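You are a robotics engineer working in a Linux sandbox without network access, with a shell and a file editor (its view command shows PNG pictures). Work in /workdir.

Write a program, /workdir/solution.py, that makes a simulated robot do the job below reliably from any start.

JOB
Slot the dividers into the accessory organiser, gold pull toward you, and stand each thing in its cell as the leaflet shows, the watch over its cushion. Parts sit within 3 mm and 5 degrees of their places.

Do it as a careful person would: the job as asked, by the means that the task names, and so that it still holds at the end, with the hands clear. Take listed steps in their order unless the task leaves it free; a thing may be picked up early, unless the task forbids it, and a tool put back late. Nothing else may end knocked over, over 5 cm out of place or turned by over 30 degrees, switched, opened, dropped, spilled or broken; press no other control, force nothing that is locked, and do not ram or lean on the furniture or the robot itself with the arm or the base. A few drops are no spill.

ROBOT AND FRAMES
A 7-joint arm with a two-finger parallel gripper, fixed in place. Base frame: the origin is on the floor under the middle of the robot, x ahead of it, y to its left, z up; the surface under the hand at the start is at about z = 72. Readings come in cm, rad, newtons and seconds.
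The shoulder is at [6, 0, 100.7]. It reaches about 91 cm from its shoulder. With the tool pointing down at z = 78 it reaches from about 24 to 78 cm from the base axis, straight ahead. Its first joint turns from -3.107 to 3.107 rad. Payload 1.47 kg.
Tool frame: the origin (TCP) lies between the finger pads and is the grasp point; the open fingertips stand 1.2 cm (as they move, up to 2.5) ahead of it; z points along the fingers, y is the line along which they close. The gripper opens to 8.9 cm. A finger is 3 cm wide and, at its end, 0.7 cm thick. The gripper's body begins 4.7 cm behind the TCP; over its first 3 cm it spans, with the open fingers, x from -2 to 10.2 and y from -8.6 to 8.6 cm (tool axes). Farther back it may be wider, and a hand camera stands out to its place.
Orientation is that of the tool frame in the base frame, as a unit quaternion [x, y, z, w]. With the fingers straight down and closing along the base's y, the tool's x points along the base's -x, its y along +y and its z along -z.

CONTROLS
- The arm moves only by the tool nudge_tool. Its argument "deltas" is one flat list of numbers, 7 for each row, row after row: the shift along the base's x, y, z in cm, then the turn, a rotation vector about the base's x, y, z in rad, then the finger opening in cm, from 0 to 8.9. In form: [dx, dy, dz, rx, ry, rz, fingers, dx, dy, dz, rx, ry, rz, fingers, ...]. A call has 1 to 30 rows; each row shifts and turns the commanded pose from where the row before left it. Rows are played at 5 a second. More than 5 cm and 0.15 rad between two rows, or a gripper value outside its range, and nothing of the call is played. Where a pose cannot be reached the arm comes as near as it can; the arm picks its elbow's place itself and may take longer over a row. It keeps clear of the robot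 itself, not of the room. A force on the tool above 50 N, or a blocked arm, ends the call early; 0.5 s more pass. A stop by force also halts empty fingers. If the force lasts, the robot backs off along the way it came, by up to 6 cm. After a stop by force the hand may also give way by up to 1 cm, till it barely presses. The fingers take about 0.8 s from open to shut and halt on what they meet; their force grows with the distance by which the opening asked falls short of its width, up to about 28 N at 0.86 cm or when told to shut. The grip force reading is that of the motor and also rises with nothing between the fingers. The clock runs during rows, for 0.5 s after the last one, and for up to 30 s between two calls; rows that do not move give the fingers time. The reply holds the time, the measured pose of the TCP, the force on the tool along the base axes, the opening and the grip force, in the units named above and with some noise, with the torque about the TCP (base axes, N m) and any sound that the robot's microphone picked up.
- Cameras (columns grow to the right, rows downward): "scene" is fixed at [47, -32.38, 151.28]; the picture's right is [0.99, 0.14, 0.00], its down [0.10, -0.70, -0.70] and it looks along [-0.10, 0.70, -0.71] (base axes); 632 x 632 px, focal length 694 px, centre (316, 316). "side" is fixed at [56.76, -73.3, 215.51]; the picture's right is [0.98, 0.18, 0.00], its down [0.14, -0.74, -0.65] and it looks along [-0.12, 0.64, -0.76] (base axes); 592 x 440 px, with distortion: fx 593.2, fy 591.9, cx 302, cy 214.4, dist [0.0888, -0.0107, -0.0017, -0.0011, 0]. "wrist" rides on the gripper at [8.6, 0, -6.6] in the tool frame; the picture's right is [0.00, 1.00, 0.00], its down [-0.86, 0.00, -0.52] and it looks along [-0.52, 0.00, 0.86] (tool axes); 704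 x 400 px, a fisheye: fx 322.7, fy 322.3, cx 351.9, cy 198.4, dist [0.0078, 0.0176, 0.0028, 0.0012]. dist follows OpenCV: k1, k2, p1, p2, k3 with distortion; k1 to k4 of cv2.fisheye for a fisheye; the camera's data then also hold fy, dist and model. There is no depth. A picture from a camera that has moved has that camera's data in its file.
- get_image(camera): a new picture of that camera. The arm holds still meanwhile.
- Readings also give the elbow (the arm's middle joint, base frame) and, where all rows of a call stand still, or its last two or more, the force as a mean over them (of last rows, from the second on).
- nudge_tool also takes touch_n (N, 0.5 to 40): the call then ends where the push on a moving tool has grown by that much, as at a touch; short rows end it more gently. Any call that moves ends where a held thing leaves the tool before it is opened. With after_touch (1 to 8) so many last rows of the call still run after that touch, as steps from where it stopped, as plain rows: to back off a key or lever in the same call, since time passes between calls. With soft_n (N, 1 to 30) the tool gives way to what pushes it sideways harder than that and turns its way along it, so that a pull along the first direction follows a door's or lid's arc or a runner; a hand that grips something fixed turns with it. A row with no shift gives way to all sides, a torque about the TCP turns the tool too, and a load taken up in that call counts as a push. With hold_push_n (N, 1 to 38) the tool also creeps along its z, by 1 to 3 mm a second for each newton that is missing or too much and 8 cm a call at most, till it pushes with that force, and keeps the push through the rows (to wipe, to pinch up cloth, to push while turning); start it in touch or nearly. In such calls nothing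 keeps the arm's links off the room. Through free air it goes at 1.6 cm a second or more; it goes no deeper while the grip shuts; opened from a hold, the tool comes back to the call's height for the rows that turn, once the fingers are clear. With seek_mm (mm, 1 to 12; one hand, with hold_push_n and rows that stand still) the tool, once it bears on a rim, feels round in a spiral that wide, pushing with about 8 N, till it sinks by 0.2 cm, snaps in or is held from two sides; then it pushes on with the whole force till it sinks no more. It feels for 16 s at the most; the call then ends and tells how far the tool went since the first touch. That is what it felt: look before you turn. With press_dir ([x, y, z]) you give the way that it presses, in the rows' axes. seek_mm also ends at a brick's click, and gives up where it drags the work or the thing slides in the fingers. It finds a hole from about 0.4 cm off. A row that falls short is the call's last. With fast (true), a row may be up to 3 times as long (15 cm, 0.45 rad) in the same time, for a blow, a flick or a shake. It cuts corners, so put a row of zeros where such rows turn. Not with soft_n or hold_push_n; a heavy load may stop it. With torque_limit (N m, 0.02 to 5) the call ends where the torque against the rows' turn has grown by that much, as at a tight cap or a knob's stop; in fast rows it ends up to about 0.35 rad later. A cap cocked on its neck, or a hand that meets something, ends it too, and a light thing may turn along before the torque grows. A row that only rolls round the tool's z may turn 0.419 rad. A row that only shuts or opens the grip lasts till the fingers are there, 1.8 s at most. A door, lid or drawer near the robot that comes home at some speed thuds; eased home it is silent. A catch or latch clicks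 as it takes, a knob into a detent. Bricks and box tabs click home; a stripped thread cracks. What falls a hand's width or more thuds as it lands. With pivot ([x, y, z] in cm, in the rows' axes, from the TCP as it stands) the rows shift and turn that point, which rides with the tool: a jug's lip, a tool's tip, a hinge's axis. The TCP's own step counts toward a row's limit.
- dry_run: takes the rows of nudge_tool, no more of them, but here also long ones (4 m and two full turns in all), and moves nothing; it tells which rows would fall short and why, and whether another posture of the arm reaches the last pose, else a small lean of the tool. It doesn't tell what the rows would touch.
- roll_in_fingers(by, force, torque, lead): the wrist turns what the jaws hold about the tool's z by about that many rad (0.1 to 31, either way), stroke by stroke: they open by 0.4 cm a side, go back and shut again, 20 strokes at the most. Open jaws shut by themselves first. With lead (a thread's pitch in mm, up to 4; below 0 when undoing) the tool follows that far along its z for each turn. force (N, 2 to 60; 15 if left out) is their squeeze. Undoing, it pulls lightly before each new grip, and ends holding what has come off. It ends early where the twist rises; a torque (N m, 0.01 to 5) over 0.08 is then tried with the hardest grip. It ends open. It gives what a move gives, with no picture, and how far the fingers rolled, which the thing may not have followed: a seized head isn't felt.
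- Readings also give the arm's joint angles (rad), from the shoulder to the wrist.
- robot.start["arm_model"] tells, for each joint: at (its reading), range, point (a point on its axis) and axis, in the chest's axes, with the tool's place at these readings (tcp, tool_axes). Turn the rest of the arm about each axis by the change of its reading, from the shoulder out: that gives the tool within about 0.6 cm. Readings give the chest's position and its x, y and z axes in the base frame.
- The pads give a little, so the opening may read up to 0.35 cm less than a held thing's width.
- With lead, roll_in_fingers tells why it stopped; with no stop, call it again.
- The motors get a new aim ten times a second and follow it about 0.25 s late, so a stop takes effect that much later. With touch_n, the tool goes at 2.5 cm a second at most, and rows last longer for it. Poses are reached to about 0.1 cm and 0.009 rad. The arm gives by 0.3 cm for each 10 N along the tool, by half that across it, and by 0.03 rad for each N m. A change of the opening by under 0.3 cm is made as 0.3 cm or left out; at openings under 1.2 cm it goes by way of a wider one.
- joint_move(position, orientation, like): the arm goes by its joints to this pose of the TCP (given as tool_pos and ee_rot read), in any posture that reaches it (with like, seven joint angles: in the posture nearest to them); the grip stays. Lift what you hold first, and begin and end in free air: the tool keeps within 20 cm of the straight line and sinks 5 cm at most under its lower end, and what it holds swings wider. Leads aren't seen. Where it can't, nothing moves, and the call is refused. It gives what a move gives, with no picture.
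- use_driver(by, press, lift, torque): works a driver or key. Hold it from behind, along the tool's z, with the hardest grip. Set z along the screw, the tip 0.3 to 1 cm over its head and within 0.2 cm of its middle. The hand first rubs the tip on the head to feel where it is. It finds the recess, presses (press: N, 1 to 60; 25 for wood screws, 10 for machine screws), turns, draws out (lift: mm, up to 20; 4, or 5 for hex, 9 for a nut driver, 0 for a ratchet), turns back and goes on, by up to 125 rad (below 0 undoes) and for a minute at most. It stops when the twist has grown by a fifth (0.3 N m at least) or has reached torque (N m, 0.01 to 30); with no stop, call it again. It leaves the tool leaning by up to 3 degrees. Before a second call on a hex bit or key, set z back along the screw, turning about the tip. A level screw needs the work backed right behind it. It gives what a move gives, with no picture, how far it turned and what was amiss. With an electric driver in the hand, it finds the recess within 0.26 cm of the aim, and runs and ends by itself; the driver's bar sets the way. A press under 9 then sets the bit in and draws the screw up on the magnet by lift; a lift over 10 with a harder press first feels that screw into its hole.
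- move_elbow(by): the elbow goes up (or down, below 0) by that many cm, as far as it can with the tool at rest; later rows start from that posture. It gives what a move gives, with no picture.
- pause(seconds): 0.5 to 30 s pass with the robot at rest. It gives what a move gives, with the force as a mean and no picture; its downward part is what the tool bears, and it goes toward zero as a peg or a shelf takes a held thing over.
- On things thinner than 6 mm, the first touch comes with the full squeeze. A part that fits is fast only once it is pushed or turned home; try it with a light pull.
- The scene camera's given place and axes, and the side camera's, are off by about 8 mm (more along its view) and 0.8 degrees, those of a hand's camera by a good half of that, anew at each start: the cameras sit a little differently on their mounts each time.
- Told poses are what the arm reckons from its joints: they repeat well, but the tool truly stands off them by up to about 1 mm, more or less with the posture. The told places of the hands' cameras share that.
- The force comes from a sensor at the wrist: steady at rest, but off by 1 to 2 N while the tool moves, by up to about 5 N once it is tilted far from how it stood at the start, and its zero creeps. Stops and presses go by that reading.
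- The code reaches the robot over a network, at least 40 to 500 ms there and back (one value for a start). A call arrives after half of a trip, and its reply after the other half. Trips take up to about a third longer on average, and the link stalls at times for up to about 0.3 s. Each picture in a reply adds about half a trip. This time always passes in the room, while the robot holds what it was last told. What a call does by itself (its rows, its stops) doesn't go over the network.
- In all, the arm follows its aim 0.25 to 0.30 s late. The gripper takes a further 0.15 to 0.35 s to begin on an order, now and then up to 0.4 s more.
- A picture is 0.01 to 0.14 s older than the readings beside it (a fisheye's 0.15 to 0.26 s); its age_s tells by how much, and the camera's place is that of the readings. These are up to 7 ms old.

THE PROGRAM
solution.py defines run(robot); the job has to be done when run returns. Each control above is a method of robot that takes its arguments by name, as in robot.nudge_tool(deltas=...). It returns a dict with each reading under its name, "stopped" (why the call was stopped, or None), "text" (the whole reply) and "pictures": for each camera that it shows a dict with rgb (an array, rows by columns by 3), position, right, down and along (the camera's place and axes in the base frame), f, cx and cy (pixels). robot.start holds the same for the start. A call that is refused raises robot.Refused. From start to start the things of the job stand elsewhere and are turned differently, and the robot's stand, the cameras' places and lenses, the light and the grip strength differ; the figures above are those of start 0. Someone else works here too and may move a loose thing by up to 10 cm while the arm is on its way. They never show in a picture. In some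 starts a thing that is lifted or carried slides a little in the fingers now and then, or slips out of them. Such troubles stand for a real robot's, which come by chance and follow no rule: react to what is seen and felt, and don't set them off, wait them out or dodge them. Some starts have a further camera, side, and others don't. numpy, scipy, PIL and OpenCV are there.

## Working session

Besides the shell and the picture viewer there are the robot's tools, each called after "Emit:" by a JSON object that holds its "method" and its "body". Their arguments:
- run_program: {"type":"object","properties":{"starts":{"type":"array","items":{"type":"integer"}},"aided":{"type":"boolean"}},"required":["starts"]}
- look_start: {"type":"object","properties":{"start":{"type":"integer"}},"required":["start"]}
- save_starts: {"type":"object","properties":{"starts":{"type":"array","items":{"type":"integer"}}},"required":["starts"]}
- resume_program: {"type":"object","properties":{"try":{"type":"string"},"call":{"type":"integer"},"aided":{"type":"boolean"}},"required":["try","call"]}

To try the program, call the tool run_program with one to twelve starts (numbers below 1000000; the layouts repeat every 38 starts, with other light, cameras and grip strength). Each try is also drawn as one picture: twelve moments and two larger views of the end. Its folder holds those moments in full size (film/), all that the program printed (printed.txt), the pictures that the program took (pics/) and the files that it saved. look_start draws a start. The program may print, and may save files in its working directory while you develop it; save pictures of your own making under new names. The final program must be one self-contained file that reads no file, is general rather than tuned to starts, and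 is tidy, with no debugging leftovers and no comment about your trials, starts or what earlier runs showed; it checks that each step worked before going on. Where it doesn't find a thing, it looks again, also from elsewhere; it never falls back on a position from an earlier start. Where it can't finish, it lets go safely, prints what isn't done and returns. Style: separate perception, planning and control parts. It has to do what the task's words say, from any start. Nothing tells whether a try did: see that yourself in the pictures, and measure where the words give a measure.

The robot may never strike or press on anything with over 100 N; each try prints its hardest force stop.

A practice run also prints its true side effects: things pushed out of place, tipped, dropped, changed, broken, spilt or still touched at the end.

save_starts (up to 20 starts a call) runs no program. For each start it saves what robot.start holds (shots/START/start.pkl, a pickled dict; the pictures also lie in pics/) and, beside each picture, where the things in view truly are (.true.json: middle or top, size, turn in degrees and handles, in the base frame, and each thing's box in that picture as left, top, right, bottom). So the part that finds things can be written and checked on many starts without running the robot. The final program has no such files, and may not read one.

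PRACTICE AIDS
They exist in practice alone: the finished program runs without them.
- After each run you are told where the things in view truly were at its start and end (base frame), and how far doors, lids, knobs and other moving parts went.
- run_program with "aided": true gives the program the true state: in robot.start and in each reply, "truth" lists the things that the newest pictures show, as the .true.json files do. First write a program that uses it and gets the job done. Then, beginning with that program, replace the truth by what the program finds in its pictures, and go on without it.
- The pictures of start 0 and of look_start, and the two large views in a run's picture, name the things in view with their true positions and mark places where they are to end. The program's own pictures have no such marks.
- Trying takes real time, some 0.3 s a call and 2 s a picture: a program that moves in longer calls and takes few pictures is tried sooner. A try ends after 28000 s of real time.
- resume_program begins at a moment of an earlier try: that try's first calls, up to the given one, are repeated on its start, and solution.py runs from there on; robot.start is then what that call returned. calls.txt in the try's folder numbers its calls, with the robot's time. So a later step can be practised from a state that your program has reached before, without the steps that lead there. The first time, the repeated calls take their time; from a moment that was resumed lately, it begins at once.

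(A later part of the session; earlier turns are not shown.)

```bash
cd /workdir; cat src/d_*.py src/e_*.py
```

```text
@dataclass(eq=False)
class Body:
    """A kind of part at a pose."""
    kind: Kind
    pose: Pose
    score: float = 0.0
    seen: float = 0.0  # how many whole outlines the score rests on

    @property
    def middle(self):
        return self.pose.apply(self.kind.middle)

    @property
    def skin(self):
        return self.pose.apply(self.kind.skin)

    def hides(self, eye, points, grow=0.1):
        hidden = np.zeros(len(points), bool)
        sight = unit(points - eye)
        offset = self.middle - eye
        near = np.linalg.norm(np.cross(sight, offset), axis=1) < self.kind.reach + grow
        if near.any():
            local_eye, local = self.pose.local(eye), self.pose.local(points[near])
            hidden[near] = np.any([s.crossed(local_eye, local, grow) for s in self.kind.solids], 0)
        return hidden


def outline(kind, eye, spacing):
    """The visible edges of a kind from an eye in its own frame.

    Gives points, tangents, each point's solid (-1 on a mark), whether it is a ridge, and a weight.
    The tangents of a solid's edge run so that tangent x line of sight points out of it.
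    """
    rows = []
    for index, solid in enumerate(kind.solids):
        sight = unit(solid.points - eye)
        ahead = unit(unit(sight).mean(0))
        right = unit(np.cross(X if abs(ahead[0]) < 0.7 else Y, ahead))
        flat = sight @ np.stack([right, np.cross(ahead, right)], 1) / np.maximum(sight @ ahead, 0.05)[:, None]
        ring = cv2.convexHull(flat.astype(np.float32), returnPoints=False).ravel()
        lengths = np.linalg.norm(np.roll(sight[ring], -1, 0) - sight[ring], axis=1) + 1e-9
        points, tangents = resample(solid.points[ring], int(np.clip(lengths.sum() / spacing, 12, 160)), lengths)
        keep = np.ones(len(points), bool)
        beside = points + 0.06 * unit(np.cross(tangents, points - eye))
        beyond = eye + 3 * (beside - eye)
        for other in kind.solids:
            if other is not solid:
                keep &= ~(other.crossed(eye, beyond) if other.material == solid.material
                          else other.crossed(eye, beside))
        rows.append(np.column_stack([points, tangents, np.tile([index, 0, 1], (len(points), 1))])[keep])
    if kind.bore and not 0 <= eye[2] <= kind.height:
        for z in (0, kind.height):
            ring = circle(kind.bore, z)[::-1 if eye[2] < 0 else 1]
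            points, tangents = resample(ring, int(np.clip(2 * np.pi * kind.bore / np.linalg.norm(eye) / spacing, 12, 120)))
            through = eye + (points - eye) * (kind.height - z - eye[2]) / (z - eye[2])
            keep = np.linalg.norm(through[:, :2], axis=1) < kind.bore
            rows.append(np.column_stack([points, tangents, np.tile([0, 0, 1], (len(points), 1))])[keep])
    for mark in kind.marks:
        length = np.linalg.norm(np.roll(mark.path, -1, 0) - mark.path, axis=1).sum()
        count = int(np.clip(length / np.linalg.norm(mark.path[0] - eye) / spacing, 8, 120))
        points, tangents = resample(mark.path, count)
        front = points + 0.3 * unit(eye - points)
        keep = ~np.any([s.crossed(eye, front, -0.02) for s in kind.solids], 0)
        if not mark.ridge:
            across = 0.12 * unit(np.cross(tangents, points - eye))
            for side in (-1, 1):
                keep &= np.any([s.crossed(eye, eye + 3 * (points + side * across - eye)) for s in kind.solids], 0)
        rows.append(np.column_stack([points, tangents, np.tile([-1, mark.ridge, mark.weight], (count, 1))])[keep])
    table = np.vstack(rows)
    return table[:, :3], table[:, 3:6], table[:, 6].astype(int), table[:, 7] > 0, table[:, 8]


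class EdgeScan:
    """How well the pictures support each edge point of a body, at a row of sideways offsets."""

    CONTRAST = np.array([1.0, 1.6, 1.6], np.float32)

    def __init__(self, body, views, blockers, step, span, spacing):
        self.step, self.span = step, span
        self.seen = 0.0
        scans = [s for s in (self._scan(body, v, blockers, spacing) for v in views) if s is not None]
        self.count = sum(len(s[0]) for s in scans)
        if scans:
            self.support, self.sharp, self.motion, self.weight, marked = (np.concatenate(c) for c in zip(*scans))
            # Marks often do not show, so they can add to a score but hardly take from it.
            self.chance, self.whole = 0.15 * self.weight[marked].sum(), self.weight @ np.where(marked, 0.3, 1.0)

    def _scan(self, body, view, blockers, spacing):
        pose, kind = body.pose, body.kind
        if unit(body.middle - view.eye) @ view.camera.R[:, 2] < 0.2 and kind.reach < 10:
            return None
        points, tangents, solid, ridge, weight = outline(kind, pose.local(view.eye), spacing / view.focal[0])
        points, tangents = pose.apply(points), tangents @ pose.R.T
        pixels = view.project(points)
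        keep = view.sees(pixels)
        for blocker in blockers:
            if keep.any():
                keep[keep] = ~blocker.hides(view.eye, points[keep] + 0.35 * unit(view.eye - points[keep]))
        if keep.sum() < 3:
            return None
        self.seen += keep.mean()
        points, tangents, solid, ridge, weight, pixels = (a[keep] for a in (points, tangents, solid, ridge, weight, pixels))
        slope = (view.project(points[:, None] + 0.01 * np.eye(3)) - pixels[:, None]) / 0.01
        along = unit(np.einsum('ni,nij->nj', tangents, slope))
        normal = np.stack([along[:, 1], -along[:, 0]], 1)
        push = np.einsum('nij,nj->ni', slope, normal)
        motion = np.hstack([push, np.cross(points - body.middle, push)]) / self.step

        offsets = np.arange(-self.span - 3, self.span + 4) * self.step
        line = pixels[:, None] + offsets[:, None] * normal[:, None]
        image = view.colours(max(0.7, 0.5 * self.step))
        colour = sum(view.sample(image, line + k * along[:, None]) for k in (-1.3, 0, 1.3)) / 3

        def at(values, shift):
            return values[:, 3 + shift:values.shape[1] - 3 + shift]
        shade = colour * self.CONTRAST
        jump = np.linalg.norm(at(shade, 1) - at(shade, -1), axis=2)
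        inner, outer = at(shade, 0) - at(shade, -2), at(shade, 0) - at(shade, 2)
        streak = np.sqrt(np.maximum((inner * outer).sum(2), 0))
        sharp = np.where(ridge[:, None], streak, jump)
        around = ndimage.uniform_filter1d(sharp, 7, axis=1)
        support = np.clip(sharp - 0.5 * around, 0, None)
        support = support / (support + 0.06)
        for index in np.unique(solid[solid >= 0]):
            rows = solid == index
            if kind.solids[index].material:
                like = view.sample(view.likeness(kind.solids[index].material), line[rows])
                inside, outside = (at(like, -2) + at(like, -3)) / 2, (at(like, 2) + at(like, 3)) / 2
                support[rows] = support[rows] * (0.25 + 0.75 * inside) * (1 - 0.4 * outside) + 0.35 * (inside - outside)
        return support, sharp, motion, weight, solid < 0

    def score(self, moves):
        """Mean support after each of several small moves (shift, turn about the middle)."""
        index = np.clip(np.rint(moves @ self.motion.T).astype(int) + self.span, 0, 2 * self.span)
        return (self.support[np.arange(self.count), index] @ self.weight - self.chance) / self.whole

    def search(self, freedom, random):
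        """The best supported move, by narrowing random search. Columns of freedom are its spreads."""
        mean, spread = np.zeros(freedom.shape[1]), np.eye(freedom.shape[1])
        for count in (700, 300, 200, 150):
            tries = mean + random.standard_normal((count, len(mean))) @ spread
            tries[0] = mean
            elite = tries[np.argsort(0.004 * (tries ** 2).sum(1) - self.score(tries @ freedom.T))[:count // 25 + 2]]
            mean = (elite.mean(0) + elite[0]) / 2
            spread = np.linalg.cholesky(np.cov(elite.T) + 0.03 * spread.T @ spread).T
        return freedom @ elite[0]

    def polish(self, freedom):
        """The move that puts the edge points on the nearest crests, by robust least squares."""
        rows, motion = np.arange(self.count), self.motion @ freedom
        crest = (self.sharp >= np.roll(self.sharp, 1, 1)) & (self.sharp >= np.roll(self.sharp, -1, 1))
        crest[:, [0, -1]] = False
        nearness = np.exp(-0.5 * (np.arange(-self.span, self.span + 1) / 2.0) ** 2)
        merit = np.maximum(self.support, 0) * crest * nearness
        k = np.clip(merit.argmax(1), 1, 2 * self.span - 1)
        before, peak, after = (self.sharp[rows, k + d] for d in (-1, 0, 1))
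        offset = k - self.span + np.clip(0.5 * (after - before) / (2 * peak - before - after + 1e-6), -0.5, 0.5)
        trust = self.weight * np.maximum(self.support[rows, k], 0) ** 2 * crest[rows, k]
        move = np.zeros(freedom.shape[1])
        for scale in (1.5, 1.0, 0.7, 0.6):
            w = trust / (1 + ((offset - motion @ move) / scale) ** 2)
            move = np.linalg.solve(motion.T @ (motion * w[:, None]) + np.eye(len(move)), motion.T @ (w * offset))
        return freedom @ move


def freedom_of(body, shift, lift, tilt, spin):
    """Spreads of a body's pose: level shift, height, tilt and turn about its own axis."""
    R = body.pose.R
    spin = spin if body.kind.symmetry else 0
    columns = [np.r_[s * a, 0, 0, 0] for s, a in ((shift, X), (shift, Y), (lift, Z)) if s]
    columns += [np.r_[0, 0, 0, s * a] for s, a in zip((tilt, tilt, spin), R.T) if s]
    return np.stack(columns, 1)


def fit_body(body, views, freedom, blockers=(), searches=(2.0, 1.0), polishes=3, spacing=5.0):
    """Move a body till its edges lie on those in the pictures; its score tells how well they do."""
    random = np.random.default_rng(0)
    body = Body(body.kind, body.pose)

    def moved(move):
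        return Body(body.kind, body.pose.turned(move[3:], body.middle).shifted(move[:3]))
    for k, step in enumerate(searches):
        scan = EdgeScan(body, views, blockers, step, 14, 1.5 * spacing)
        if scan.count < 12:
            return body
        body = moved(scan.search(freedom * 0.5 ** k, random))
    for k in range(polishes + 1):
        scan = EdgeScan(body, views, blockers, 1.0, 4, spacing)
        if scan.count < 12:
            return body
        if k < polishes:
            body = moved(scan.polish(freedom))
    body.score, body.seen = float(scan.score(np.zeros((1, 6)))[0]), scan.seen
    return body


class Plan:
    """A square grid of spots on a level plane."""

    def __init__(self, frame, half, pitch):
        self.frame, self.pitch = frame, pitch
        self.xs, self.ys = (np.arange(-h, h + pitch / 2, pitch) for h in half)
        self.local = np.stack(np.meshgrid(self.xs, self.ys, 0.0), -1)[:, :, 0]

    def points(self, height=0.0):
        return self.frame.apply(self.local + height * Z)

    def look_up(self, view, image, height=0.0):
        """An image's values at the spots, and which of them the view shows."""
        pixels = view.project(self.points(height))
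        return view.sample(image, pixels), view.sees(pixels)

    def stamp(self, half, yaw, radius):
        """A turned rectangle as a mask with this grid's pitch."""
        steps = np.arange(-int(radius / self.pitch), int(radius / self.pitch) + 1) * self.pitch
        spots = np.stack(np.meshgrid(steps, steps), -1) @ turn(yaw * Z)[:2, :2]
        return np.clip((half - np.abs(spots)).min(-1) / self.pitch + 0.5, 0, 1).astype(np.float32)


def find_board(views, shoulder, table_height):
    """The felt board: a blue oblong amid wood. Its +y side is the one away from the robot."""
    plan = Plan(Pose(p=(*shoulder[:2], table_height + BOARD_THICKNESS)), (120, 120), 1.0)
    blue, seen = np.zeros((2, *plan.local.shape[:2]), np.float32)
    within_reach = np.linalg.norm(plan.local, axis=2) < 90
    for view in views:
        colour, shown = plan.look_up(view, view.colours(1.0))
        blueness = colour[..., 2] - colour[..., 1]
        if (shown & within_reach).sum() > 500:
            low, high = np.percentile(blueness[shown & within_reach], (10, 90))
            blue += shown * np.tanh(3 * (blueness - (low + high) / 2) / (high - low + 0.1))
            seen += shown
    blue /= np.maximum(seen, 1)
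    best = Body(BOARD, plan.frame, -1.0)
    for yaw in np.arange(0, 180, 1.5) * DEG:
        inner, edge, outer = (plan.stamp(BOARD_HALF + grow, yaw, 53) for grow in (-4.0, -0.5, 3.0))
        kernel = inner / inner.sum() + (edge - inner) / (edge - inner).sum() - 2 * (outer - edge) / (outer - edge).sum()
        match = cv2.filter2D(blue, -1, kernel / 4, borderType=cv2.BORDER_CONSTANT) * within_reach
        if match.max() > best.score:
            centre = plan.points()[np.unravel_index(match.argmax(), match.shape)]
            away = turn(yaw * Z)[:, 1] @ (centre - shoulder) > 0
            best = Body(BOARD, Pose.flat(*centre, yaw if away else yaw - np.pi), float(match.max()))
    return best


def felt_colour(views, board):
    plan = Plan(board.pose, FELT_HALF, 1.0)
    return np.median(np.vstack([colour[shown] for colour, shown in (plan.look_up(v, v.colours()) for v in views)]), 0)


def find_leaflet(views, cloud, board):
    """The leaflet's stand behind the board: its plane from the cloud of spots, its ends from its edges."""
    spots = board.pose.local(cloud) + BOARD_THICKNESS * Z
    foot = spots[:, 1] - spots[:, 2] * np.tan(LEAFLET_LEAN)
    raised = (spots[:, 2] > 3) & (spots[:, 2] < 26) & (np.abs(spots[:, 0]) < 50) & (foot > 10) & (foot < 40)
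    if raised.sum() < 20:
        return None
    counts, edges = np.histogram(foot[raised], 30, (10, 40))
    line = (0.0, edges[counts.argmax()] + 0.5)
    for slack in (1.5, 1.0, 0.6, 0.6):
        on_sheet = raised & (np.abs(foot - np.polyval(line, spots[:, 0])) < slack)
        line = np.polyfit(spots[on_sheet, 0], foot[on_sheet], 1)
    guesses = [Body(LEAFLET_SHEET, board.pose @ Pose.flat(x, np.polyval(line, x), -BOARD_THICKNESS, np.arctan(line[0])))
               for x in np.percentile(spots[on_sheet, 0], (2, 98)).mean() + np.arange(-4, 5, 2)]
    best = max((fit_body(g, views, freedom_of(g, 0.7, 0, 0, 0.01)) for g in guesses), key=lambda b: b.score)
    return Body(LEAFLET_STAND, best.pose, best.score)


def ground_under(board, points, margin=0.0):
    """The height of the board or of the table under points."""
    on_board = np.all(np.abs(board.pose.local(points)[..., :2]) < BOARD_HALF + margin, -1)
    return board.pose.p[2] - BOARD_THICKNESS * ~on_board


class Finder:
    """Finds parts anywhere on the table: likely spots by colour in all views at once, then fits of their edges."""

    def __init__(self, views, board):
        self.views, self.board = views, board
        self.plan = Plan(board.pose @ Pose(p=(5, 5, 0)), (65, 33), 0.4)
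        self._pixels = {}

    def evidence(self, material, height):
        """For each spot of a level slice, how well the views agree that the material is there."""
        if height not in self._pixels:
            pixels = [v.project(self.plan.points(height)).astype(np.float32) for v in self.views]
            self._pixels[height] = [(p, v.sees(p)) for p, v in zip(pixels, self.views)]
        total = sum(np.log(v.sample(v.likeness(material), p) + 0.15) * shown
                    for v, (p, shown) in zip(self.views, self._pixels[height]))
        return np.exp((total + 0.7 * np.log(0.15)) / (sum(shown for _, shown in self._pixels[height]) + 0.7))

    def spots(self, kind, height, count, taken=()):
        """The spots and turns at which a slice looks most like the kind's cross-section."""
        material = kind.solids[0].material
        evidence = self.evidence(material, height).astype(np.float32)
        reach = self.plan.pitch * np.ceil(kind.reach / self.plan.pitch + 5)
        grid = Plan(Pose(), (reach, reach), self.plan.pitch)
        best, best_yaw = np.full(evidence.shape, -1.0), np.zeros(evidence.shape)
        for yaw in np.arange(0, 180, 2.0) * DEG if kind.symmetry == 2 else [0.0]:
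            points = Pose.flat(0, 0, -0.9, yaw).local(grid.local)
            away = np.min([s.distance(points) for s in kind.solids if s.material == material], 0)
            if kind.bore:
                away = np.maximum(away, kind.bore - np.linalg.norm(points[..., :2], axis=-1))
            inside, around = away < 0.1, (away > 0.9) & (away < 1.9)
            match = cv2.filter2D(evidence, -1, (inside / inside.sum() - around / around.sum()).astype(np.float32))
            best_yaw[match > best], best = yaw, np.maximum(match, best)
        points, found = self.plan.points(height), []
        for body in taken:
            if (kind, body.kind) != (WATCH, CUSHION):
                near = np.linalg.norm(points - body.middle, axis=2) < body.kind.reach + 1
                away = np.min([s.distance(body.pose.local(points[near])) for s in body.kind.solids], 0)
                best[near] = np.where(away < (0.3 if kind.symmetry == 2 else 1.2), -1, best[near])
        for _ in range(count):
            k = np.unravel_index(best.argmax(), best.shape)
            found.append((best[k], points[k], self.board.pose.yaw + best_yaw[k]))
            off = Pose.flat(*points[k], found[-1][2]).local(points)
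            best[(np.abs(off[..., 0]) < max(3, kind.reach)) & (np.abs(off[..., 1]) < 3)] = -1
        return found

    def resting_poses(self, kind, spot, yaw, level):
        """The ways in which a part may stand, lean or lie at a spot."""
        upright = Pose.flat(*spot[:2], level, yaw)
        if kind.symmetry == 2:
            return [upright]
        poses = [upright.turned(a * DEG * Z) for a in ((0, 30, 60) if kind.symmetry == 4 else (0,))]
        local = self.board.pose.local(spot)[:2]
        overhang = np.abs(local) - BOARD_HALF
        for k in np.flatnonzero(np.abs(overhang) < 3):
            lean = 16 * DEG * np.cross(Z, self.board.pose.R[:, k] * np.sign(local[k]))
            middle = np.array([*spot[:2], self.board.pose.p[2] - 0.45])
            poses += [Pose(p.R, middle).turned(lean) for p in poses if p.tilt < 0.01]
        if not kind.bore:
            main = kind.solids[0]
            for a in np.arange(0, 360, 30) * DEG:
                R = turn(a * Z) @ turn(np.pi / 2 * Y)
                poses.append(Pose(R, np.array([*spot[:2], level + main.points[:, 1].max()]) - R @ main.centre))
        return poses

    def fit_at(self, kind, spot, yaw, level, blockers):
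        views = best_views(self.views, spot, 6)
        guesses = [Body(kind, pose) for pose in self.resting_poses(kind, spot, yaw, level)]
        guesses = sorted((fit_body(g, views, loose(g), blockers, (2.0,), 1, 8.0) for g in guesses), key=credit)
        return max((fit_body(g, self.views, loose(g), blockers, (1.5, 1.0)) for g in guesses[-3:]), key=credit)

    def find(self, kind, blockers, heights=(0.6,)):
        """The best fitting body of a kind; its score tells whether it is really there."""
        heights = (2.2,) if kind.symmetry == 2 else heights
        spots = sorted(((*s, h) for h in heights for s in self.spots(kind, h, 8, blockers)), key=lambda s: -s[0])
        best = Body(kind, self.board.pose, -1.0)
        for strength, spot, yaw, height in spots[:8]:
            if best.score > (SURE_FIT if strength > 0.6 * spots[0][0] else FAIR_FIT):
                break
            level = ground_under(self.board, spot) if height < 3 else self.board.pose.p[2] + height - 0.6
            fit = self.fit_at(kind, spot, yaw, level, blockers)
            best = max(best, fit, key=credit) if fit.seen > 0.8 else best
        return stand_level(face_right_way(best, self.views, blockers), self.views, blockers)


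SURE_FIT, FAIR_FIT, POOR_FIT = 0.75, 0.55, 0.42


def credit(body):
    """A fit's score, with the odds that most things stand upright."""
    return body.score - 0.08 * (body.pose.tilt > 35 * DEG)


def best_views(views, point, count):
    """The nearest views that show a point."""
    showing = [v for v in views if v.sees(v.project(point[None]))[0]]
    return sorted(showing, key=lambda v: np.linalg.norm(v.eye - point))[:count]


def loose(body, share=1.0):
    """How far a body's pose may be off when only its spot is known."""
    if body.kind is TRAY:
        return share * freedom_of(body, 0.6, 0.15, 0, 0.04)
    if body.kind.symmetry == 2:
        return share * np.column_stack([freedom_of(body, 0.5, 0.2, 0, 0.03), np.r_[0, 0, 0, 0.08 * body.pose.R[:, 0]]])
    return share * freedom_of(body, 0.5, 0.35, 0.14, 0.25)


def face_right_way(body, views, blockers):
    """Settle which way a pull, a buckle or a watch face points."""
    if body.kind is TRAY:
        trays = [Body(TRAY, body.pose.turned(k * np.pi * Z), body.score, body.seen) for k in (0, 1)]
        pulls = [Body(PULL, tray.pose) for tray in trays]
        scores = [fit_body(p, views, freedom_of(p, 0.05, 0.1, 0, 0), [body, *blockers], (), 1, 2.0).score for p in pulls]
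        return trays[int(np.argmax(scores))]
    if body.kind.symmetry != 1:
        return body
    guesses = [Body(body.kind, body.pose @ Pose.flat(0, 0, 0, a)) for a in np.arange(0, 360, 20) * DEG]
    guesses = [fit_body(g, views, freedom_of(g, 0.1, 0.05, 0.02, 0.12), blockers, (1.0,), 1, 4.0) for g in guesses]
    best = max(guesses, key=lambda b: b.score)
    return fit_body(best, views, loose(best, 0.3), blockers, (), 3, 3.0)


def stand_level(body, views, blockers):
    """Fit a thing that seems almost upright once more, as quite upright."""
    if body.kind.symmetry == 2 or body.pose.tilt > 7 * DEG:
        return body
    level = Body(body.kind, body.pose.levelled(body.middle))
    return fit_body(level, views, freedom_of(level, 0.1, 0.1, 0, 0.05), blockers, (), 3, 3.0)


@cache
def coil_pattern():
    """Spots on a coiled belt's top with their shade: the band is light, the gaps and the hole are dark."""
    spots = Plan(Pose(p=4 * Z), (2.2, 2.2), 0.02).points()
    radius = np.linalg.norm(spots[..., :2], axis=2)
    turns = (radius - 0.61) / 0.3 - np.arctan2(spots[..., 1], spots[..., 0]) / (2 * np.pi) % 1
    gap = (np.abs(wrap(turns, 1)) < 0.12) & (turns > 0.5)
    shade = ndimage.gaussian_filter((turns > 0) * np.where(gap, 0.5, 1), 2.5)
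    keep = (radius > 0.45) & (radius < 2) & np.all(np.indices(radius.shape) % 2 == 0, 0)
    return spots[keep], shade[keep]


def coil_turn(pose, view):
    """By how much a belt is turned from a pose, going by its coil's inner end, and how well the coil matches."""
    spots, shade = coil_pattern()
    grey = view.rgb.mean(2)
    inner_end = np.linalg.norm(spots[:, :2] - (0.75, 0), axis=1) < 0.35

    def mismatch(shift, spin, rows):
        pixels = view.project((pose @ Pose.flat(*shift, spin)).apply(spots[rows]))
        seen = ndimage.map_coordinates(grey, pixels.T[::-1], order=1)
        return unit(seen - seen.mean()) - unit(shade[rows] - shade[rows].mean())
    centring = least_squares(mismatch, np.zeros(3), x_scale=(1, 1, 6), args=(0.0, ~inner_end), max_nfev=20)
    spin = min(np.arange(-20, 20.1, 0.5) * DEG, key=lambda a: np.linalg.norm(mismatch(centring.x, a, inner_end)))
    return spin, 1 - centring.cost


def align_coil(body, views):
    """A belt's pose with its turn about its axis taken from the views that show its coil."""
    turns = [spin for spin, match in (coil_turn(body.pose, view) for view in views) if match > 0.8]
    return body.pose @ Pose.flat(0, 0, 0, np.median(turns)) if turns else body.pose
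```

```bash
cd /workdir; cat src/f_*.py src/g_*.py src/h_*.py
```

```text
class Scene:
    """What is known of the table. parts[k] is the part of the leaflet's step k, or None while it is lost."""

    def __init__(self):
        self.mount_error, self.balance = np.zeros(6), np.zeros(3)
        self.board = self.leaflet = self.tray = None
        self.holders = []
        self.parts = [None] * len(LEAFLET_STEPS)

    def bodies(self, *without):
        return [b for b in (self.leaflet, self.tray, *self.holders, *self.parts) if b and b not in without]

    def blockers(self, body):
        """The bodies that may hide some of a body."""
        return [b for b in self.bodies(body) if np.linalg.norm(b.middle - body.middle) < b.kind.reach + body.kind.reach + 14]

    def goal(self, step):
        return self.tray.pose @ LEAFLET_STEPS[step][1]

    def misfit(self, step):
        """How far a part is from its place, level and in height, and by what angle."""
        part, goal = self.parts[step], self.goal(step)
        off = goal.local(part.middle) - part.kind.middle
        return np.linalg.norm(off[:2]), abs(off[2]), part.pose.gap_to(nearest_alike(part, goal))[1]

    def in_place(self, step, share=1.0):
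        """Whether a part is in its place, to within a share of what the job allows."""
        if self.tray is None or self.parts[step] is None:
            return False
        level, height, angle = self.misfit(step)
        return level < 0.3 * share and height < 0.6 and angle < 5 * DEG * share

    def pull_faces_robot(self):
        return abs(wrap(self.tray.pose.yaw - self.board.pose.yaw)) < 3 * DEG

    def still_there(self, body, view):
        fit = fit_body(body, [view], freedom_of(body, 0.3, 0, 0, 0.02), self.blockers(body), (1.5,), 2)
        return fit.seen < 0.3 or (fit.score > 0.3 and np.linalg.norm(fit.middle - body.middle) < 0.5)

    def in_organiser(self, body):
        return bool(np.all(np.abs(self.tray.pose.local(body.middle)[:2]) < TRAY_HALF))

    def calibrate(self, views, shoulder):
        """Find the camera's mounting, the board and the leaflet from views all over the table."""
        self.mount_error, cloud = calibrate_mount(views)
        for view in views:
            view.correct(self.mount_error, self.balance)
        board = find_board(views, shoulder, self.board.pose.p[2] - BOARD_THICKNESS)
        self.balance = felt_colour(views, board)
        for view in views:
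            view.correct(self.mount_error, self.balance)
        self.board = fit_body(board, views, freedom_of(board, 0.7, 0.4, 0, 0.015))
        self.leaflet = find_leaflet(views, cloud, self.board)
        return self.board.score > FAIR_FIT and self.leaflet is not None

    def search(self, views):
        """Look through the views for all that is lost."""
        finder = Finder(views, self.board)
        if self.tray is None:
            tray = finder.find(TRAY, [b for b in self.bodies() if b is self.leaflet])
            self.tray = tray if tray.score > POOR_FIT else None
        lost = [k for k, part in enumerate(self.parts) if part is None]
        # Pale things come last: sunlit felt and other things in the shade can look like them.
        for k in sorted(lost, key=lambda k: LEAFLET_STEPS[k][0].pale):
            kind = LEAFLET_STEPS[k][0]
            part = finder.find(kind, self.bodies(), (0.6, 4.0) if self.holders else (0.6,))
            self.parts[k] = part if part.score > (FAIR_FIT if kind.symmetry == 2 else POOR_FIT) else None
        if not self.holders:
            self.holders = [Body(HOLDERS, p.pose) for p in self.parts if p and p.kind.symmetry == 2]

    def refit(self, body, views, thorough=False):
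        """Measure a body afresh near where it was. Tells whether the views show it there."""
        blockers = self.blockers(body)
        fit = fit_body(body, views, loose(body, 0.7), blockers, (2.5, 1.2), 3, 4.0)
        if thorough and body.kind.symmetry != 2:
            if fit.score < SURE_FIT:
                ground = fit.pose.apply(fit.kind.points)[:, 2].min()
                fit = max(fit, Finder(views, self.board).fit_at(body.kind, fit.middle, 0.0, ground, blockers), key=credit)
            fit = face_right_way(fit, views, blockers)
        fit = stand_level(fit, views, blockers)
        if fit.score > POOR_FIT:
            body.pose, body.score = align_coil(fit, views) if body.kind.coiled else fit.pose, fit.score
        return fit.score > POOR_FIT

    def check_others(self, views, *without):
        """Follow up every body that the views should show plainly and that is no longer where it was."""
        for body in [b for b in (self.tray, *self.parts) if b and b not in without]:
            near = [v for v in views if np.linalg.norm(v.eye - body.middle) < 35 + body.kind.reach]
            fit = fit_body(body, near, loose(body, 0.3), self.blockers(body), (), 1)
            if fit.seen > 0.8 and fit.score < POOR_FIT and not self.refit(body, near):
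                self.lose(body)

    def lose(self, body):
        self.tray = None if body is self.tray else self.tray
        self.parts = [None if part is body else part for part in self.parts]


def nearest_alike(body, pose):
    """Of the poses in which the body looks the same as at the given one, the nearest to its own."""
    spin = (pose.inv() @ body.pose).yaw
    if body.kind.symmetry:
        spin -= wrap(spin, 2 * np.pi / body.kind.symmetry)
    return pose @ Pose.flat(0, 0, 0, spin)


# ======================================================================================
# Planning
# ======================================================================================

def pointing_down(heading):
    """Tool orientation with the fingers straight down and the camera on the heading's side."""
    return turn(heading * Z) @ np.diag([1.0, -1, -1])


def lean_and_heading(R):
    lean = swing(-Z, R[:, 2])
    upright = turn(-lean) @ R
    return lean, np.arctan2(upright[1, 0], upright[0, 0])


class Kinematics:
    """Which tool poses the arm reaches with its elbow up, and the straight ways between them."""

    def __init__(self, start):
        model = start['arm_model']
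        chest = Pose(np.array(start['chest axes']).T, start['chest position'])
        self.zero = np.array(model['at'])
        self.axes, self.points = np.array(model['axis']) @ chest.R.T, chest.apply(model['point'])
        self.tool = chest @ Pose(np.array(model['tool_axes']).T, model['tcp'])
        self.shoulder = self.points[1]
        self.low, self.high = (np.array(model['range']) + (0.2, -0.2)).T
        self.low[3:6], self.high[4] = (0.55, -1.4, 0.05), 1.4  # keep off the stretched elbow and the straight wrist

    def bearing(self, point):
        return np.arctan2(point[1] - self.shoulder[1], point[0] - self.shoulder[0])

    def inward(self, point):
        return unit((self.shoulder - point) * (1, 1, 0))

    def forward(self, joints):
        R, p = np.tile(np.eye(3), (len(joints), 1, 1)), np.zeros((len(joints), 3))
        axes, points = [], []
        for axis, point, angle in zip(self.axes, self.points, (joints - self.zero).T):
            axes.append(R @ axis)
            points.append(R @ point + p)
            R = R @ Rotation.from_rotvec(np.outer(angle, axis)).as_matrix()
            p = points[-1] - R @ point
        return R @ self.tool.R, R @ self.tool.p + p, np.stack(axes, 1), np.stack(points, 1)

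    def solve(self, poses):
        """Joint angles for tool poses, and which of the poses are reached."""
        goal_R, goal_p = np.array([q.R for q in poses]), np.array([q.p for q in poses])
        joints = np.tile([0, 0, 0, 1.5, 0, 1.4, 0.0], (len(poses), 1))
        joints[:, 0] = self.bearing((goal_p - 20 * goal_R[:, :, 2]).T)
        joints[:, 6] = wrap(joints[:, 0] - np.arctan2(goal_R[:, 1, 0] + goal_R[:, 0, 1], goal_R[:, 0, 0] - goal_R[:, 1, 1]))
        free = [0, 1, 3, 4, 5, 6]
        for _ in range(16):
            R, p, axes, points = self.forward(joints)
            error = np.hstack([(goal_p - p) / 30, Rotation.from_matrix(goal_R @ R.transpose(0, 2, 1)).as_rotvec()])
            slope = np.concatenate([np.cross(axes, p[:, None] - points) / 30, axes], 2)[:, free]
            step = np.linalg.solve(slope @ slope.transpose(0, 2, 1) + 2e-3 * np.eye(6), slope @ error[..., None])[..., 0]
            joints[:, free] += step / np.maximum(np.abs(step).max(1, keepdims=True) / 0.4, 1)
        joints[:, 6] = wrap(joints[:, 6])
        off_base = np.linalg.norm(goal_p[:, :2] - self.shoulder[:2], axis=1) > 20
        return joints, (np.abs(error).max(1) < 3e-3) & off_base & np.all((joints > self.low) & (joints < self.high), 1)

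    def reaches(self, poses):
        return self.solve(poses)[1]

    def line(self, a, b, step=4.5, angle=0.14):
        """Poses from a on to b, turning the way that keeps the last joint within its range."""
        (lean_a, heading_a), (lean_b, heading_b) = lean_and_heading(a.R), lean_and_heading(b.R)
        spin = wrap(heading_b - heading_a)
        if abs(spin) > 0.3:
            bearing_a, bearing_b = self.bearing(a.p - 20 * a.R[:, 2]), self.bearing(b.p - 20 * b.R[:, 2])
            spin = wrap(bearing_b - bearing_a) - wrap(bearing_b - heading_b) + wrap(bearing_a - heading_a)
        count = int(np.ceil(max(np.linalg.norm(b.p - a.p) / step, np.hypot(spin, np.linalg.norm(lean_b - lean_a)) / angle, 1)))
        while True:
            poses = [Pose(turn(lean_a + t * (lean_b - lean_a)) @ pointing_down(heading_a + t * spin), a.p + t * (b.p - a.p))
                     for t in np.arange(1, count + 1) / count]
            if all(q.gap_to(r)[1] <= angle + 0.005 for q, r in zip([a] + poses, poses)):
                return poses
            count += 1


FULL_OPENING = 8.9
CARRY_HEIGHT = 9.0  # over the board: above the tallest thing


class Shape:
    """Several solids that move as one, set up for quick distances."""

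    def __init__(self, solids):
        most = max(len(s.planes) for s in solids)
        planes = np.array([np.resize(s.planes, (most, 4)) for s in solids]).transpose(1, 0, 2)
        self.normals, self.offsets = planes[..., :3].reshape(-1, 3), planes[..., 3, None]
        self.corners = np.vstack([s.points for s in solids])
        self.low, self.high = self.corners.min(0) - 2, self.corners.max(0) + 2

    def distance(self, pose, points):
        """From the shape at a pose to the nearest of the points; 2 if none is nearer."""
        local = pose.local(points)
        local = local[np.all((local > self.low) & (local < self.high), 1)].astype(np.float32)
        planes = (self.normals @ local.T).reshape(*self.offsets.shape[:2], -1) + self.offsets
        return float(planes.max(0).min(initial=2.0))


@cache
def _hand(opening):
    wrist = Solid(np.vstack([circle(r, z, 8) for r, z in ((5.0, -8.5), (6.5, -14), (6.5, -30))]))
    return Shape([*finger_solids(opening), box((-2.2, 2.2), (-4.3, 4.3), (-9, -4.7)),
                  box((0, 10.2), (-2.5, 2.5), (-10, -4.7)), wrist])


def hand(opening):
    return _hand(round(min(opening, FULL_OPENING) * 20) / 20)


@cache
def crate(kind):
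    return Shape([box(*zip(kind.points.min(0), kind.points.max(0)))])


@dataclass(eq=False)
class Grasp:
    tool: Pose  # in the part's frame
    width: float
    cost: float = 0.0


@cache
def grasp_families(kind):
    """All grasps of a kind, best first. Those of one family differ only by a turn that leaves the part alike."""
    families = []
    alike = 1 if kind is TRAY else kind.symmetry or 24
    for hold in kind.holds:
        tip, sides = fingertip_lead(hold.width), hold.sides or 24
        axis = np.arange(hold.low + 0.025, hold.high, 0.05)[:, None] * Z
        for pitch, depth in [(p * DEG, d) for p in range(-120, 121, 12) for d in (1.0, 0.2)
                             if d == 1.0 or 30 < abs(p) < 70]:
            R = pointing_down(0) @ turn(pitch * Y)
            for height in np.arange(hold.high + 0.6, hold.low + 0.6 * depth, -0.45 if pitch and hold.high > 2 else -0.225):
                tool = Pose(R, height * Z - (tip - depth) * R[:, 2])
                x, _, z = tool.local(axis).T
                bearing = 0.05 * np.sum((np.abs(x) < 1.4) & (z < tip) & (z > tip - 3.8))
                if bearing < 0.75:
                    continue
                cost = (hold.cost + min(abs(pitch) / 0.5, 2) + 0.5 * (1 - depth)
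                        + 1.2 * max(0, 1.8 - bearing) + 0.1 * max(0, 2.6 - bearing))
                for first in range(max(1, sides // alike)):
                    tools = [hold.axis @ Pose.flat(0, 0, 0, 2 * np.pi * k / sides) @ tool
                             for k in range(first, sides, max(1, sides // alike))]
                    if all(hand(hold.width + 0.3).distance(tools[0] @ Pose(p=d * Z), kind.skin) > 0.02 for d in (0.4, -2)):
                        families.append([Grasp(t, hold.width, cost) for t in tools])
    return sorted(families, key=lambda family: family[0].cost)


class Room:
    """What the hand has to keep clear of."""

    def __init__(self, board, bodies):
        self.board = board
        self.points = np.vstack([np.empty((0, 3))] + [body.skin for body in bodies])

    def around(self, point, radius):
        near = Room.__new__(Room)
        near.board, near.points = self.board, self.points[np.linalg.norm(self.points - point, axis=1) < radius]
        return near

    def headroom(self, shape, pose):
        corners = pose.apply(shape.corners)
        return (corners[:, 2] - ground_under(self.board, corners, 0.6)).min()

    def clearance(self, shape, pose):
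        return min(shape.distance(pose, self.points), self.headroom(shape, pose))


@dataclass
class Contact:
    """The hand at a part that is picked up or set down."""
    grasp: Grasp
    tool: Pose
    opening: float
    leeway: float
    cost: float


class Site:
    """A part's pose, now or to come, with the ways in which the hand can get at it there."""

    def __init__(self, kinematics, room, kind, pose, grasps, least=0.2):
        self.room, self.kind, self.pose, self.least = room.around(pose.p, 42), kind, pose, least
        self.safe = room.board.pose.p[2] + CARRY_HEIGHT
        self.rise = max(self.safe - pose.apply(kind.points)[:, 2].min(), 3.0)
        grasps = [g for g in grasps if pose.R[2] @ g.tool.R[:, 2] < -np.cos(62 * DEG)]
        self.reached, self.rated = set(), {}
        if grasps:
            tools = [pose @ g.tool for g in grasps]
            joints, reached = kinematics.solve(tools + [self.withdrawn(t) for t in tools] + [self.lifted(t) for t in tools])
            reached = reached.reshape(3, -1).all(0) & (np.ptp(joints.reshape(3, -1, 7), axis=0).max(1) < 1.3)
            self.reached = {g for g, ok in zip(grasps, reached) if ok}

    def withdrawn(self, tool):
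        return tool @ Pose(p=-Z * np.clip((self.safe + 1.5 - tool.p[2]) / -tool.R[2, 2], 4.0, 12.0))

    def lifted(self, tool):
        return tool.shifted(self.rise * Z)

    def contact(self, grasp):
        """The safest opening for a grasp here, or None if there is none."""
        if grasp not in self.rated:
            self.rated[grasp] = self._rate(grasp) if grasp in self.reached else None
        return self.rated[grasp]

    def _rate(self, grasp):
        tool, shut = self.pose @ grasp.tool, hand(grasp.width)
        headroom = self.room.headroom(shut, tool)
        if headroom < 0.25 or shut.distance(tool, self.room.points) < self.least:
            return None
        leeway, opening = -1.0, None
        for gap in (1.1, 0.6, 0.35, 0.2):
            if gap > leeway:
                spread = hand(grasp.width + 2 * gap)
                free = min(spread.distance(tool, self.room.points), gap, 2 * self.room.headroom(spread, tool) + 0.2)
                if free > leeway:
                    leeway, opening = free, min(grasp.width + 2 * gap, FULL_OPENING)
        on_the_way = [(hand(opening), tool @ Pose(p=-3 * Z)), (hand(opening), self.withdrawn(tool)),
                      (shut, tool.shifted(3 * Z)), (shut, self.lifted(tool))]
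        if leeway < self.least or any(s.distance(p, self.room.points) < min(leeway, 0.4) - 0.05 for s, p in on_the_way):
            return None
        lean = np.arccos(-tool.R[2, 2].clip(-1, 1))
        cost = (lean / 0.7) ** 2 + 2.5 * max(0, 0.5 - leeway) + 0.3 * max(0, 1.0 - leeway) + 1.5 * max(0, 0.5 - headroom)
        return Contact(grasp, tool, opening, leeway, cost)

    def best(self, family, prefer=None):
        """The best contact of a family of grasps, rather one with the tool turned as preferred."""
        def cost(contact):
            return contact.cost + (0.0 if prefer is None else 0.03 * (3 - np.trace(prefer.T @ contact.tool.R)))
        return min(filter(None, map(self.contact, family)), key=cost, default=None)


@dataclass
class Transfer:
    """Take a part from one site to another."""
    body: Body
    source: Site
    take: Contact
    target: Site
    put: Contact
    final: bool = True

    @property
    def cost(self):
        return self.take.grasp.cost + self.take.cost + self.put.cost
```

```bash
cd /workdir; cat src/i_*.py src/j_*.py
```

```text
# Views all over the board: the camera's x and y on it, then heading, pitch and roll in degrees.
# The spread of turns and leans is what shows how the camera sits on its mount.
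SURVEY = [(-32, -6, 160, 20, 0), (-20, 6, 90, 20, 0), (-4, -14, -20, -15, 0), (2, 10, 90, 35, 0),
          (14, -18, -10, 0, 30), (22, -8, 30, 20, 0), (24, 18, 90, 25, 0), (48, 10, 90, 10, 30),
          (48, -4, 10, -10, 0), (36, -14, 170, 15, -30), (26, 4, 190, 20, 0), (6, -2, 170, -15, 0)]
SURVEY_HEIGHT = 29.0  # over the board: above the leaflet


class Planner:
    def __init__(self, kinematics, scene):
        self.kinematics, self.scene = kinematics, scene

    def room(self, *without):
        return Room(self.scene.board, self.scene.bodies(*without))

    def roomy(self, pose):
        """Whether the hand may sway by a few cm at a pose."""
        room, spread = self.room(), hand(FULL_OPENING)
        return all(room.clearance(spread, pose.shifted(3 * way)) > 1 for way in (X, -X, Y, -Y, -Z))

    # ---- where to look from

    def survey_poses(self, shift=(0, 0)):
        board, poses = self.scene.board.pose, []
        for x, y, heading, pitch, roll in SURVEY:
            R = pointing_down(board.yaw + heading * DEG) @ turn(pitch * DEG * Y) @ turn(roll * DEG * X)
            place = board.apply((x + shift[0], y + shift[1], SURVEY_HEIGHT)) - R @ CAMERA_MOUNT.p * (1, 1, 0)
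            tries = [Pose(R, place + d * self.kinematics.inward(place)) for d in (0, 4, -4, 8, -8, 12, -12, 16, 20, 24, 28)]
            poses += [pose for pose, ok in zip(tries, self.kinematics.reaches(tries)) if ok][:1]
        return poses

    def viewpoint(self, target, heading, offset):
        """A free tool pose with the camera as near as may be to an offset (ahead, aside, up) from a target."""
        wish, tries = target + turn(heading * Z) @ offset, []
        for pull, rise, spin, off_axis in itertools.product((0, 3, 6, 10, 15, -5, -10), (0, 5), (0, 25, -25, 55, -55, 90, -90, 140, -140), (None, 36)):
            eye = wish + pull * self.kinematics.inward(wish) + rise * Z
            upright = pointing_down(heading + spin * DEG)
            x, y, z = (target - eye) @ upright
            fore, side = np.arctan2(-x, z), np.arctan2(y, np.hypot(x, z))
            pitch = (np.clip(fore, 14 * DEG, 32 * DEG) if off_axis is None else off_axis * DEG) - fore
            R = upright @ turn(pitch * Y) @ turn((np.clip(side, -0.5, 0.5) - side) * X)
            tries.append((abs(pull) / 5 + rise / 4 + abs(spin) / 60 + abs(pitch), Pose(R, eye - R @ CAMERA_MOUNT.p)))
        poses = [pose for _, pose in sorted(tries, key=lambda t: t[0])]
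        room, spread = self.room(), hand(FULL_OPENING)
        low = self.scene.board.pose.p[2] + CARRY_HEIGHT - 0.5
        return next((pose for pose, ok in zip(poses, self.kinematics.reaches(poses))
                     if ok and pose.apply(spread.corners)[:, 2].min() > low and room.clearance(spread, pose) > 1.5), None)

    def close_views(self, body, heading=None):
        """Poses from which to measure a body, with the camera's side toward the heading if there is one."""
        outward = self.kinematics.bearing(body.middle)
        if body.kind is TRAY:
            offsets = [(13, 9, 23), (13, -9, 23), (1, 0, 25)]
            heading = self.scene.board.pose.yaw + np.pi / 2 if heading is None else heading
        elif body.kind.symmetry == 2:
            offsets = [(9, 6, 19), (-3, -6, 19)]
            heading = outward + wrap(body.pose.yaw + np.pi / 2 - outward, np.pi)
        else:
            offsets = [(5.5, 7.5, 17.5), (5.5, -7.5, 17.5)]
        poses = [self.viewpoint(body.middle, outward if heading is None else heading, np.array(o, float)) for o in offsets]
        return [pose for pose in poses if pose]

    # ---- how to get there

    def route(self, start, end, opening, load=None):
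        """Poses that lead from start to end through free air. A load is a body with its pose in the tool frame."""
        room, shapes = self.room(*([load[0]] if load else [])), [(hand(opening), Pose())]
        if load:
            shapes.append((crate(load[0].kind), load[1]))

        def clearance(pose):
            return min(room.clearance(shape, pose @ place) for shape, place in shapes)

        def stepped_back(pose, rise, pull):
            lean = lean_and_heading(pose.R)[0] * min(pull / 16, 1)
            return pose.turned(-lean).shifted(rise * Z + pull * self.kinematics.inward(pose.p))
        needed, rated = min(1.9 if load else 1.3, clearance(start), clearance(end)) - 0.05, []
        for rise, pull in ((0, 0), (3, 0), (3, 6), (7, 3), (7, 12), (3, -8), (14, 8), (14, 20), (20, 14)):
            stops = [start, stepped_back(start, rise, pull), stepped_back(end, rise, pull), end] if rise else [start, end]
            poses = [pose for a, b in zip(stops, stops[1:]) for pose in self.kinematics.line(a, b, 2.5 if load else 4.5)]
            joints, _ = self.kinematics.solve(poses)
            beyond = np.mean((joints[:, 3] < 0.45) | (joints[:, 3] > 3.05) | (np.abs(joints[:, 6]) > 3.0))
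            flaw = 5 * max(0, needed - min(map(clearance, poses))) + 3 * beyond
            if not flaw:
                return poses
            rated.append((flaw + 0.01 * rise, poses))
        return min(rated, key=lambda r: r[0])[1]

    # ---- how to move a part

    def site(self, body, pose, least, grasps=None):
        grasps = grasps or [grasp for family in grasp_families(body.kind) for grasp in family]
        return Site(self.kinematics, self.room(body), body.kind, pose, grasps, least)

    def between(self, body, source, target, limit=np.inf):
        """The cheapest transfer between two sites."""
        best, away = None, pointing_down(self.scene.board.pose.yaw + np.pi / 2)
        for family in grasp_families(body.kind):
            if family[0].cost >= (best.cost if best else limit):
                break
            if source.reached.isdisjoint(family) or not (put := target.best(family, away)):
                continue
            if family[0].cost + put.cost < (best.cost if best else limit):
                take = source.best(family, pointing_down(self.kinematics.bearing(body.middle)))
                if take and take.grasp.cost + take.cost + put.cost < (best.cost if best else limit):
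                    best = Transfer(body, source, take, target, put)
        return best

    def free_spots(self, body, count):
        """Level spots on the board with room all round, in easy reach and rather near the body."""
        plan = Plan(self.scene.board.pose, BOARD_HALF - 3.5, 1.0)
        spots = plan.points().reshape(-1, 3)
        free = KDTree(self.room(body).points[:, :2]).query(spots[:, :2])[0]
        range_off = np.abs(np.linalg.norm((spots - self.kinematics.shoulder)[:, :2], axis=1) - 48)
        merit = np.minimum(free, 8) - 0.2 * np.maximum(range_off - 10, 0) - 0.02 * np.linalg.norm(spots - body.middle, axis=1)
        merit[(free < 3.8) | np.all(np.abs(self.scene.tray.pose.local(spots)[:, :2]) < TRAY_HALF, 1)] = -np.inf
        chosen = []
        while len(chosen) < count and merit.max() > -np.inf:
            chosen.append(spots[merit.argmax()])
            merit[np.linalg.norm(spots - chosen[-1], axis=1) < 6] = -np.inf
        return chosen

    def staging_sites(self, body, grasps=None):
        turns = {0: (0,), 4: (0, 45), 1: (0, 50, -50, 100, -100)}.get(body.kind.symmetry, ())
        for spot in self.free_spots(body, 4):
            for angle in turns:
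                yield self.site(body, Pose.flat(*spot, self.scene.tray.pose.yaw + angle * DEG), 0.3, grasps)

    def transfer(self, step):
        """The next move toward a step's goal: straight there, by way of a free spot, or a neighbour out of the way."""
        body = self.scene.parts[step]
        source = self.site(body, body.pose, 0.0 if self.scene.in_organiser(body) else 0.2)
        target = self.site(body, self.scene.goal(step), 0.0)
        direct = self.between(body, source, target)
        best, best_cost = direct, direct.cost + direct.put.cost if direct else np.inf
        if direct and (best_cost < 4.5 or body.kind.symmetry == 2):
            return direct
        for k, stage in enumerate(self.staging_sites(body)):
            onward = self.between(body, stage, target, best_cost - 1.5)
            first = onward and self.between(body, source, stage, best_cost - 1.5 - onward.cost)
            if first:
                best, best_cost, first.final = first, first.cost + onward.cost + 1.5, False
            if best and k >= 2:
                break
        return best or self.laying_aside(body, source) or self.clearing(body)

    def laying_aside(self, body, source):
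        """A move that lays a lying thing down again in the open, so that it can be stood up from there."""
        if body.pose.tilt < 45 * DEG:
            return None
        for spot in self.free_spots(body, 3):
            upright = self.site(body, Pose.flat(*spot, self.kinematics.bearing(spot)), 0.3)
            for angle in (90, -90, 130, -130):
                R = turn((self.kinematics.bearing(spot) + angle * DEG) * Z) @ turn(np.pi / 2 * Y)
                lying = self.site(body, Pose(R, spot + body.kind.points[:, 1].max() * Z - R @ body.kind.middle), 0.3)
                if (move := self.between(body, source, lying)) and self.between(body, lying, upright):
                    move.final = False
                    return move
        return None

    def clearing(self, body):
        """A move that takes a neighbour out of the way."""
        others = [p for p in self.scene.parts if p and p is not body and not self.scene.in_organiser(p)]
        for other in sorted(others, key=lambda p: np.linalg.norm(p.middle - body.middle))[:3]:
            if np.linalg.norm(other.middle - body.middle) < 12:
                source = self.site(other, other.pose, 0.2)
                for stage in self.staging_sites(other):
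                    if np.linalg.norm(stage.pose.p - body.middle) > 12 and (move := self.between(other, source, stage)):
                        move.final = False
                        return move
        return None

    # ---- how to turn the organiser

    def turning(self):
        """A grip on a wall and the tool poses that turn the organiser's pull toward the robot, just off the board."""
        tray, board = self.scene.tray, self.scene.board.pose
        room, start = self.room(tray), board.inv() @ tray.pose
        points = board.local(room.points)

        def margin(states, lift):
            flat = np.unique((points[(points[:, 2] > lift - 0.8) & (points[:, 2] < lift + 5), :2] * 2).round() / 2, axis=0)
            x, y = (flat[np.abs(flat[:, 0]) < 32] - states[:, None, :2]).transpose(2, 0, 1)
            c, s = np.cos(states[:, 2:]), np.sin(states[:, 2:])
            u, v = np.abs(c * x + s * y), c * y - s * x
            walls = np.maximum(u - TRAY_HALF[0], np.abs(v) - TRAY_HALF[1])
            return np.minimum(walls, np.maximum(u - 2.1, np.abs(v + TRAY_HALF[1]) - 1.3)).min(1, initial=9.0)

        def sweep(*stops):
            return np.vstack([np.linspace(a, b, 2 + int(max(np.linalg.norm((b - a)[:2]) / 2, abs(b - a)[2] / 0.1)))[1:]
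                              for a, b in itertools.pairwise(np.array(stops, float))])
        spots = np.array(list(itertools.product(np.arange(-8, 8.1), np.arange(-8, 6.1), [0])))
        end = spots[np.argmax(np.minimum(margin(spots, 0), 5) - 0.25 * np.linalg.norm(spots - Y, axis=1))]
        source = self.site(tray, tray.pose, 0.2)
        takes = sorted(filter(None, map(source.contact, source.reached)), key=lambda t: t.cost + t.grasp.cost)[:40]
        for lift, yaw in itertools.product((0.5, 4.0, CARRY_HEIGHT), (start.yaw, start.yaw - np.copysign(2 * np.pi, start.yaw))):
            first = (*start.p[:2], yaw)
            ways = [sweep(first, (x, y, a * yaw), (x, y, (1 - a) * yaw), end) for x, y, _ in spots[::2] for a in (1, 0.75, 0.5)]
            least = min(1.2, margin(np.array([first]), lift)[0] - 0.3)
            margins = [margin(way, lift).min() for way in ways]
            best = int(np.argmax([min(m, 2.5) - 0.01 * len(way) for m, way in zip(margins, ways)]))
            if margins[best] < least:
                continue
            for take in takes:
                tools = [board @ Pose.flat(x, y, start.p[2] + lift, a) @ take.grasp.tool for x, y, a in ways[best]]
                joints, reached = self.kinematics.solve([take.tool, *tools])
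                if (reached.all() and np.abs(np.diff(joints, axis=0)).max() < 1
                        and all(room.clearance(hand(TRAY_WALL), tool) > 0.7 for tool in tools)):
                    return source, take, lift, tools
        return None


# ======================================================================================
# Control
# ======================================================================================

class Trouble(Exception):
    """A step did not go as planned."""


class Arm:
    """The robot's controls in terms of tool poses."""

    def __init__(self, robot, kinematics):
        self.robot, self.kinematics = robot, kinematics
        self.reading, self.asked = robot.start, FULL_OPENING
        self.aim = self.pose  # where the rows have put the commanded pose

    @property
    def pose(self):
        return Pose(Rotation.from_quat(self.reading['ee_rot']).as_matrix(), self.reading['tool_pos'])

    @property
    def opening(self):
        return self.reading['width']

    @property
    def wrench(self):
        return np.r_[self.reading['contact_force'], self.reading['moment']]

    def note(self, reading):
        """Take in a reply. The tool scatters a little about its aim, so small misses count only in part."""
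        self.reading = reading
        distance, angle = self.aim.gap_to(self.pose)
        share = 1.0 if reading['stopped'] or distance > 0.3 or angle > 0.02 else 0.3
        self.aim = self.aim.turned(share * turn_vector(self.pose.R @ self.aim.R.T)).shifted(share * (self.pose.p - self.aim.p))

    def follow(self, poses, rest=0, **options):
        """Go through the poses and rest for some rows. Tells whether nothing stopped the arm."""
        poses = list(poses) + [poses[-1] if poses else self.aim] * rest
        for k in range(0, len(poses), 30):
            stops = [self.aim, *poses[k:k + 30]]
            rows = [[*(b.p - a.p), *turn_vector(b.R @ a.R.T), self.asked] for a, b in itertools.pairwise(stops)]
            reading = self.robot.nudge_tool(deltas=np.ravel(rows).tolist(), **options)
            self.aim = stops[-1]
            if reading['stopped'] or k + 30 >= len(poses):
                self.note(reading)
                return not reading['stopped']

    def go(self, goal, step=2.0, rest=0):
        return self.follow(self.kinematics.line(self.aim, goal, step), rest)

    def feel(self, goal, step, push):
        """Go straight to a pose unless something is touched. Tells whether nothing was."""
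        return self.follow(self.kinematics.line(self.aim, goal, step), touch_n=push)

    def is_at(self, goal, slack=0.25):
        distance, angle = self.pose.gap_to(goal)
        return distance < slack and angle < slack / 8

    def grip(self, opening):
        opening = float(np.clip(opening, 0, FULL_OPENING))
        if opening != self.asked:
            self.asked = opening
            self.follow([], 1)

    def tidy_posture(self):
        """Bring the elbow back up if it has wandered, since the plans count on that posture."""
        joints, reached = self.kinematics.solve([self.pose])
        if reached[0] and np.abs(joints[0] - self.reading['joint angles'])[[2, 6]].max() > 0.3:
            try:
                self.note(self.robot.joint_move(position=self.reading['tool_pos'], orientation=self.reading['ee_rot'],
                                                like=joints[0].tolist()))
            except self.robot.Refused:
                return
            self.follow([], 2)

    def picture(self):
        return self.robot.get_image(camera='wrist')['pictures']['wrist']
```

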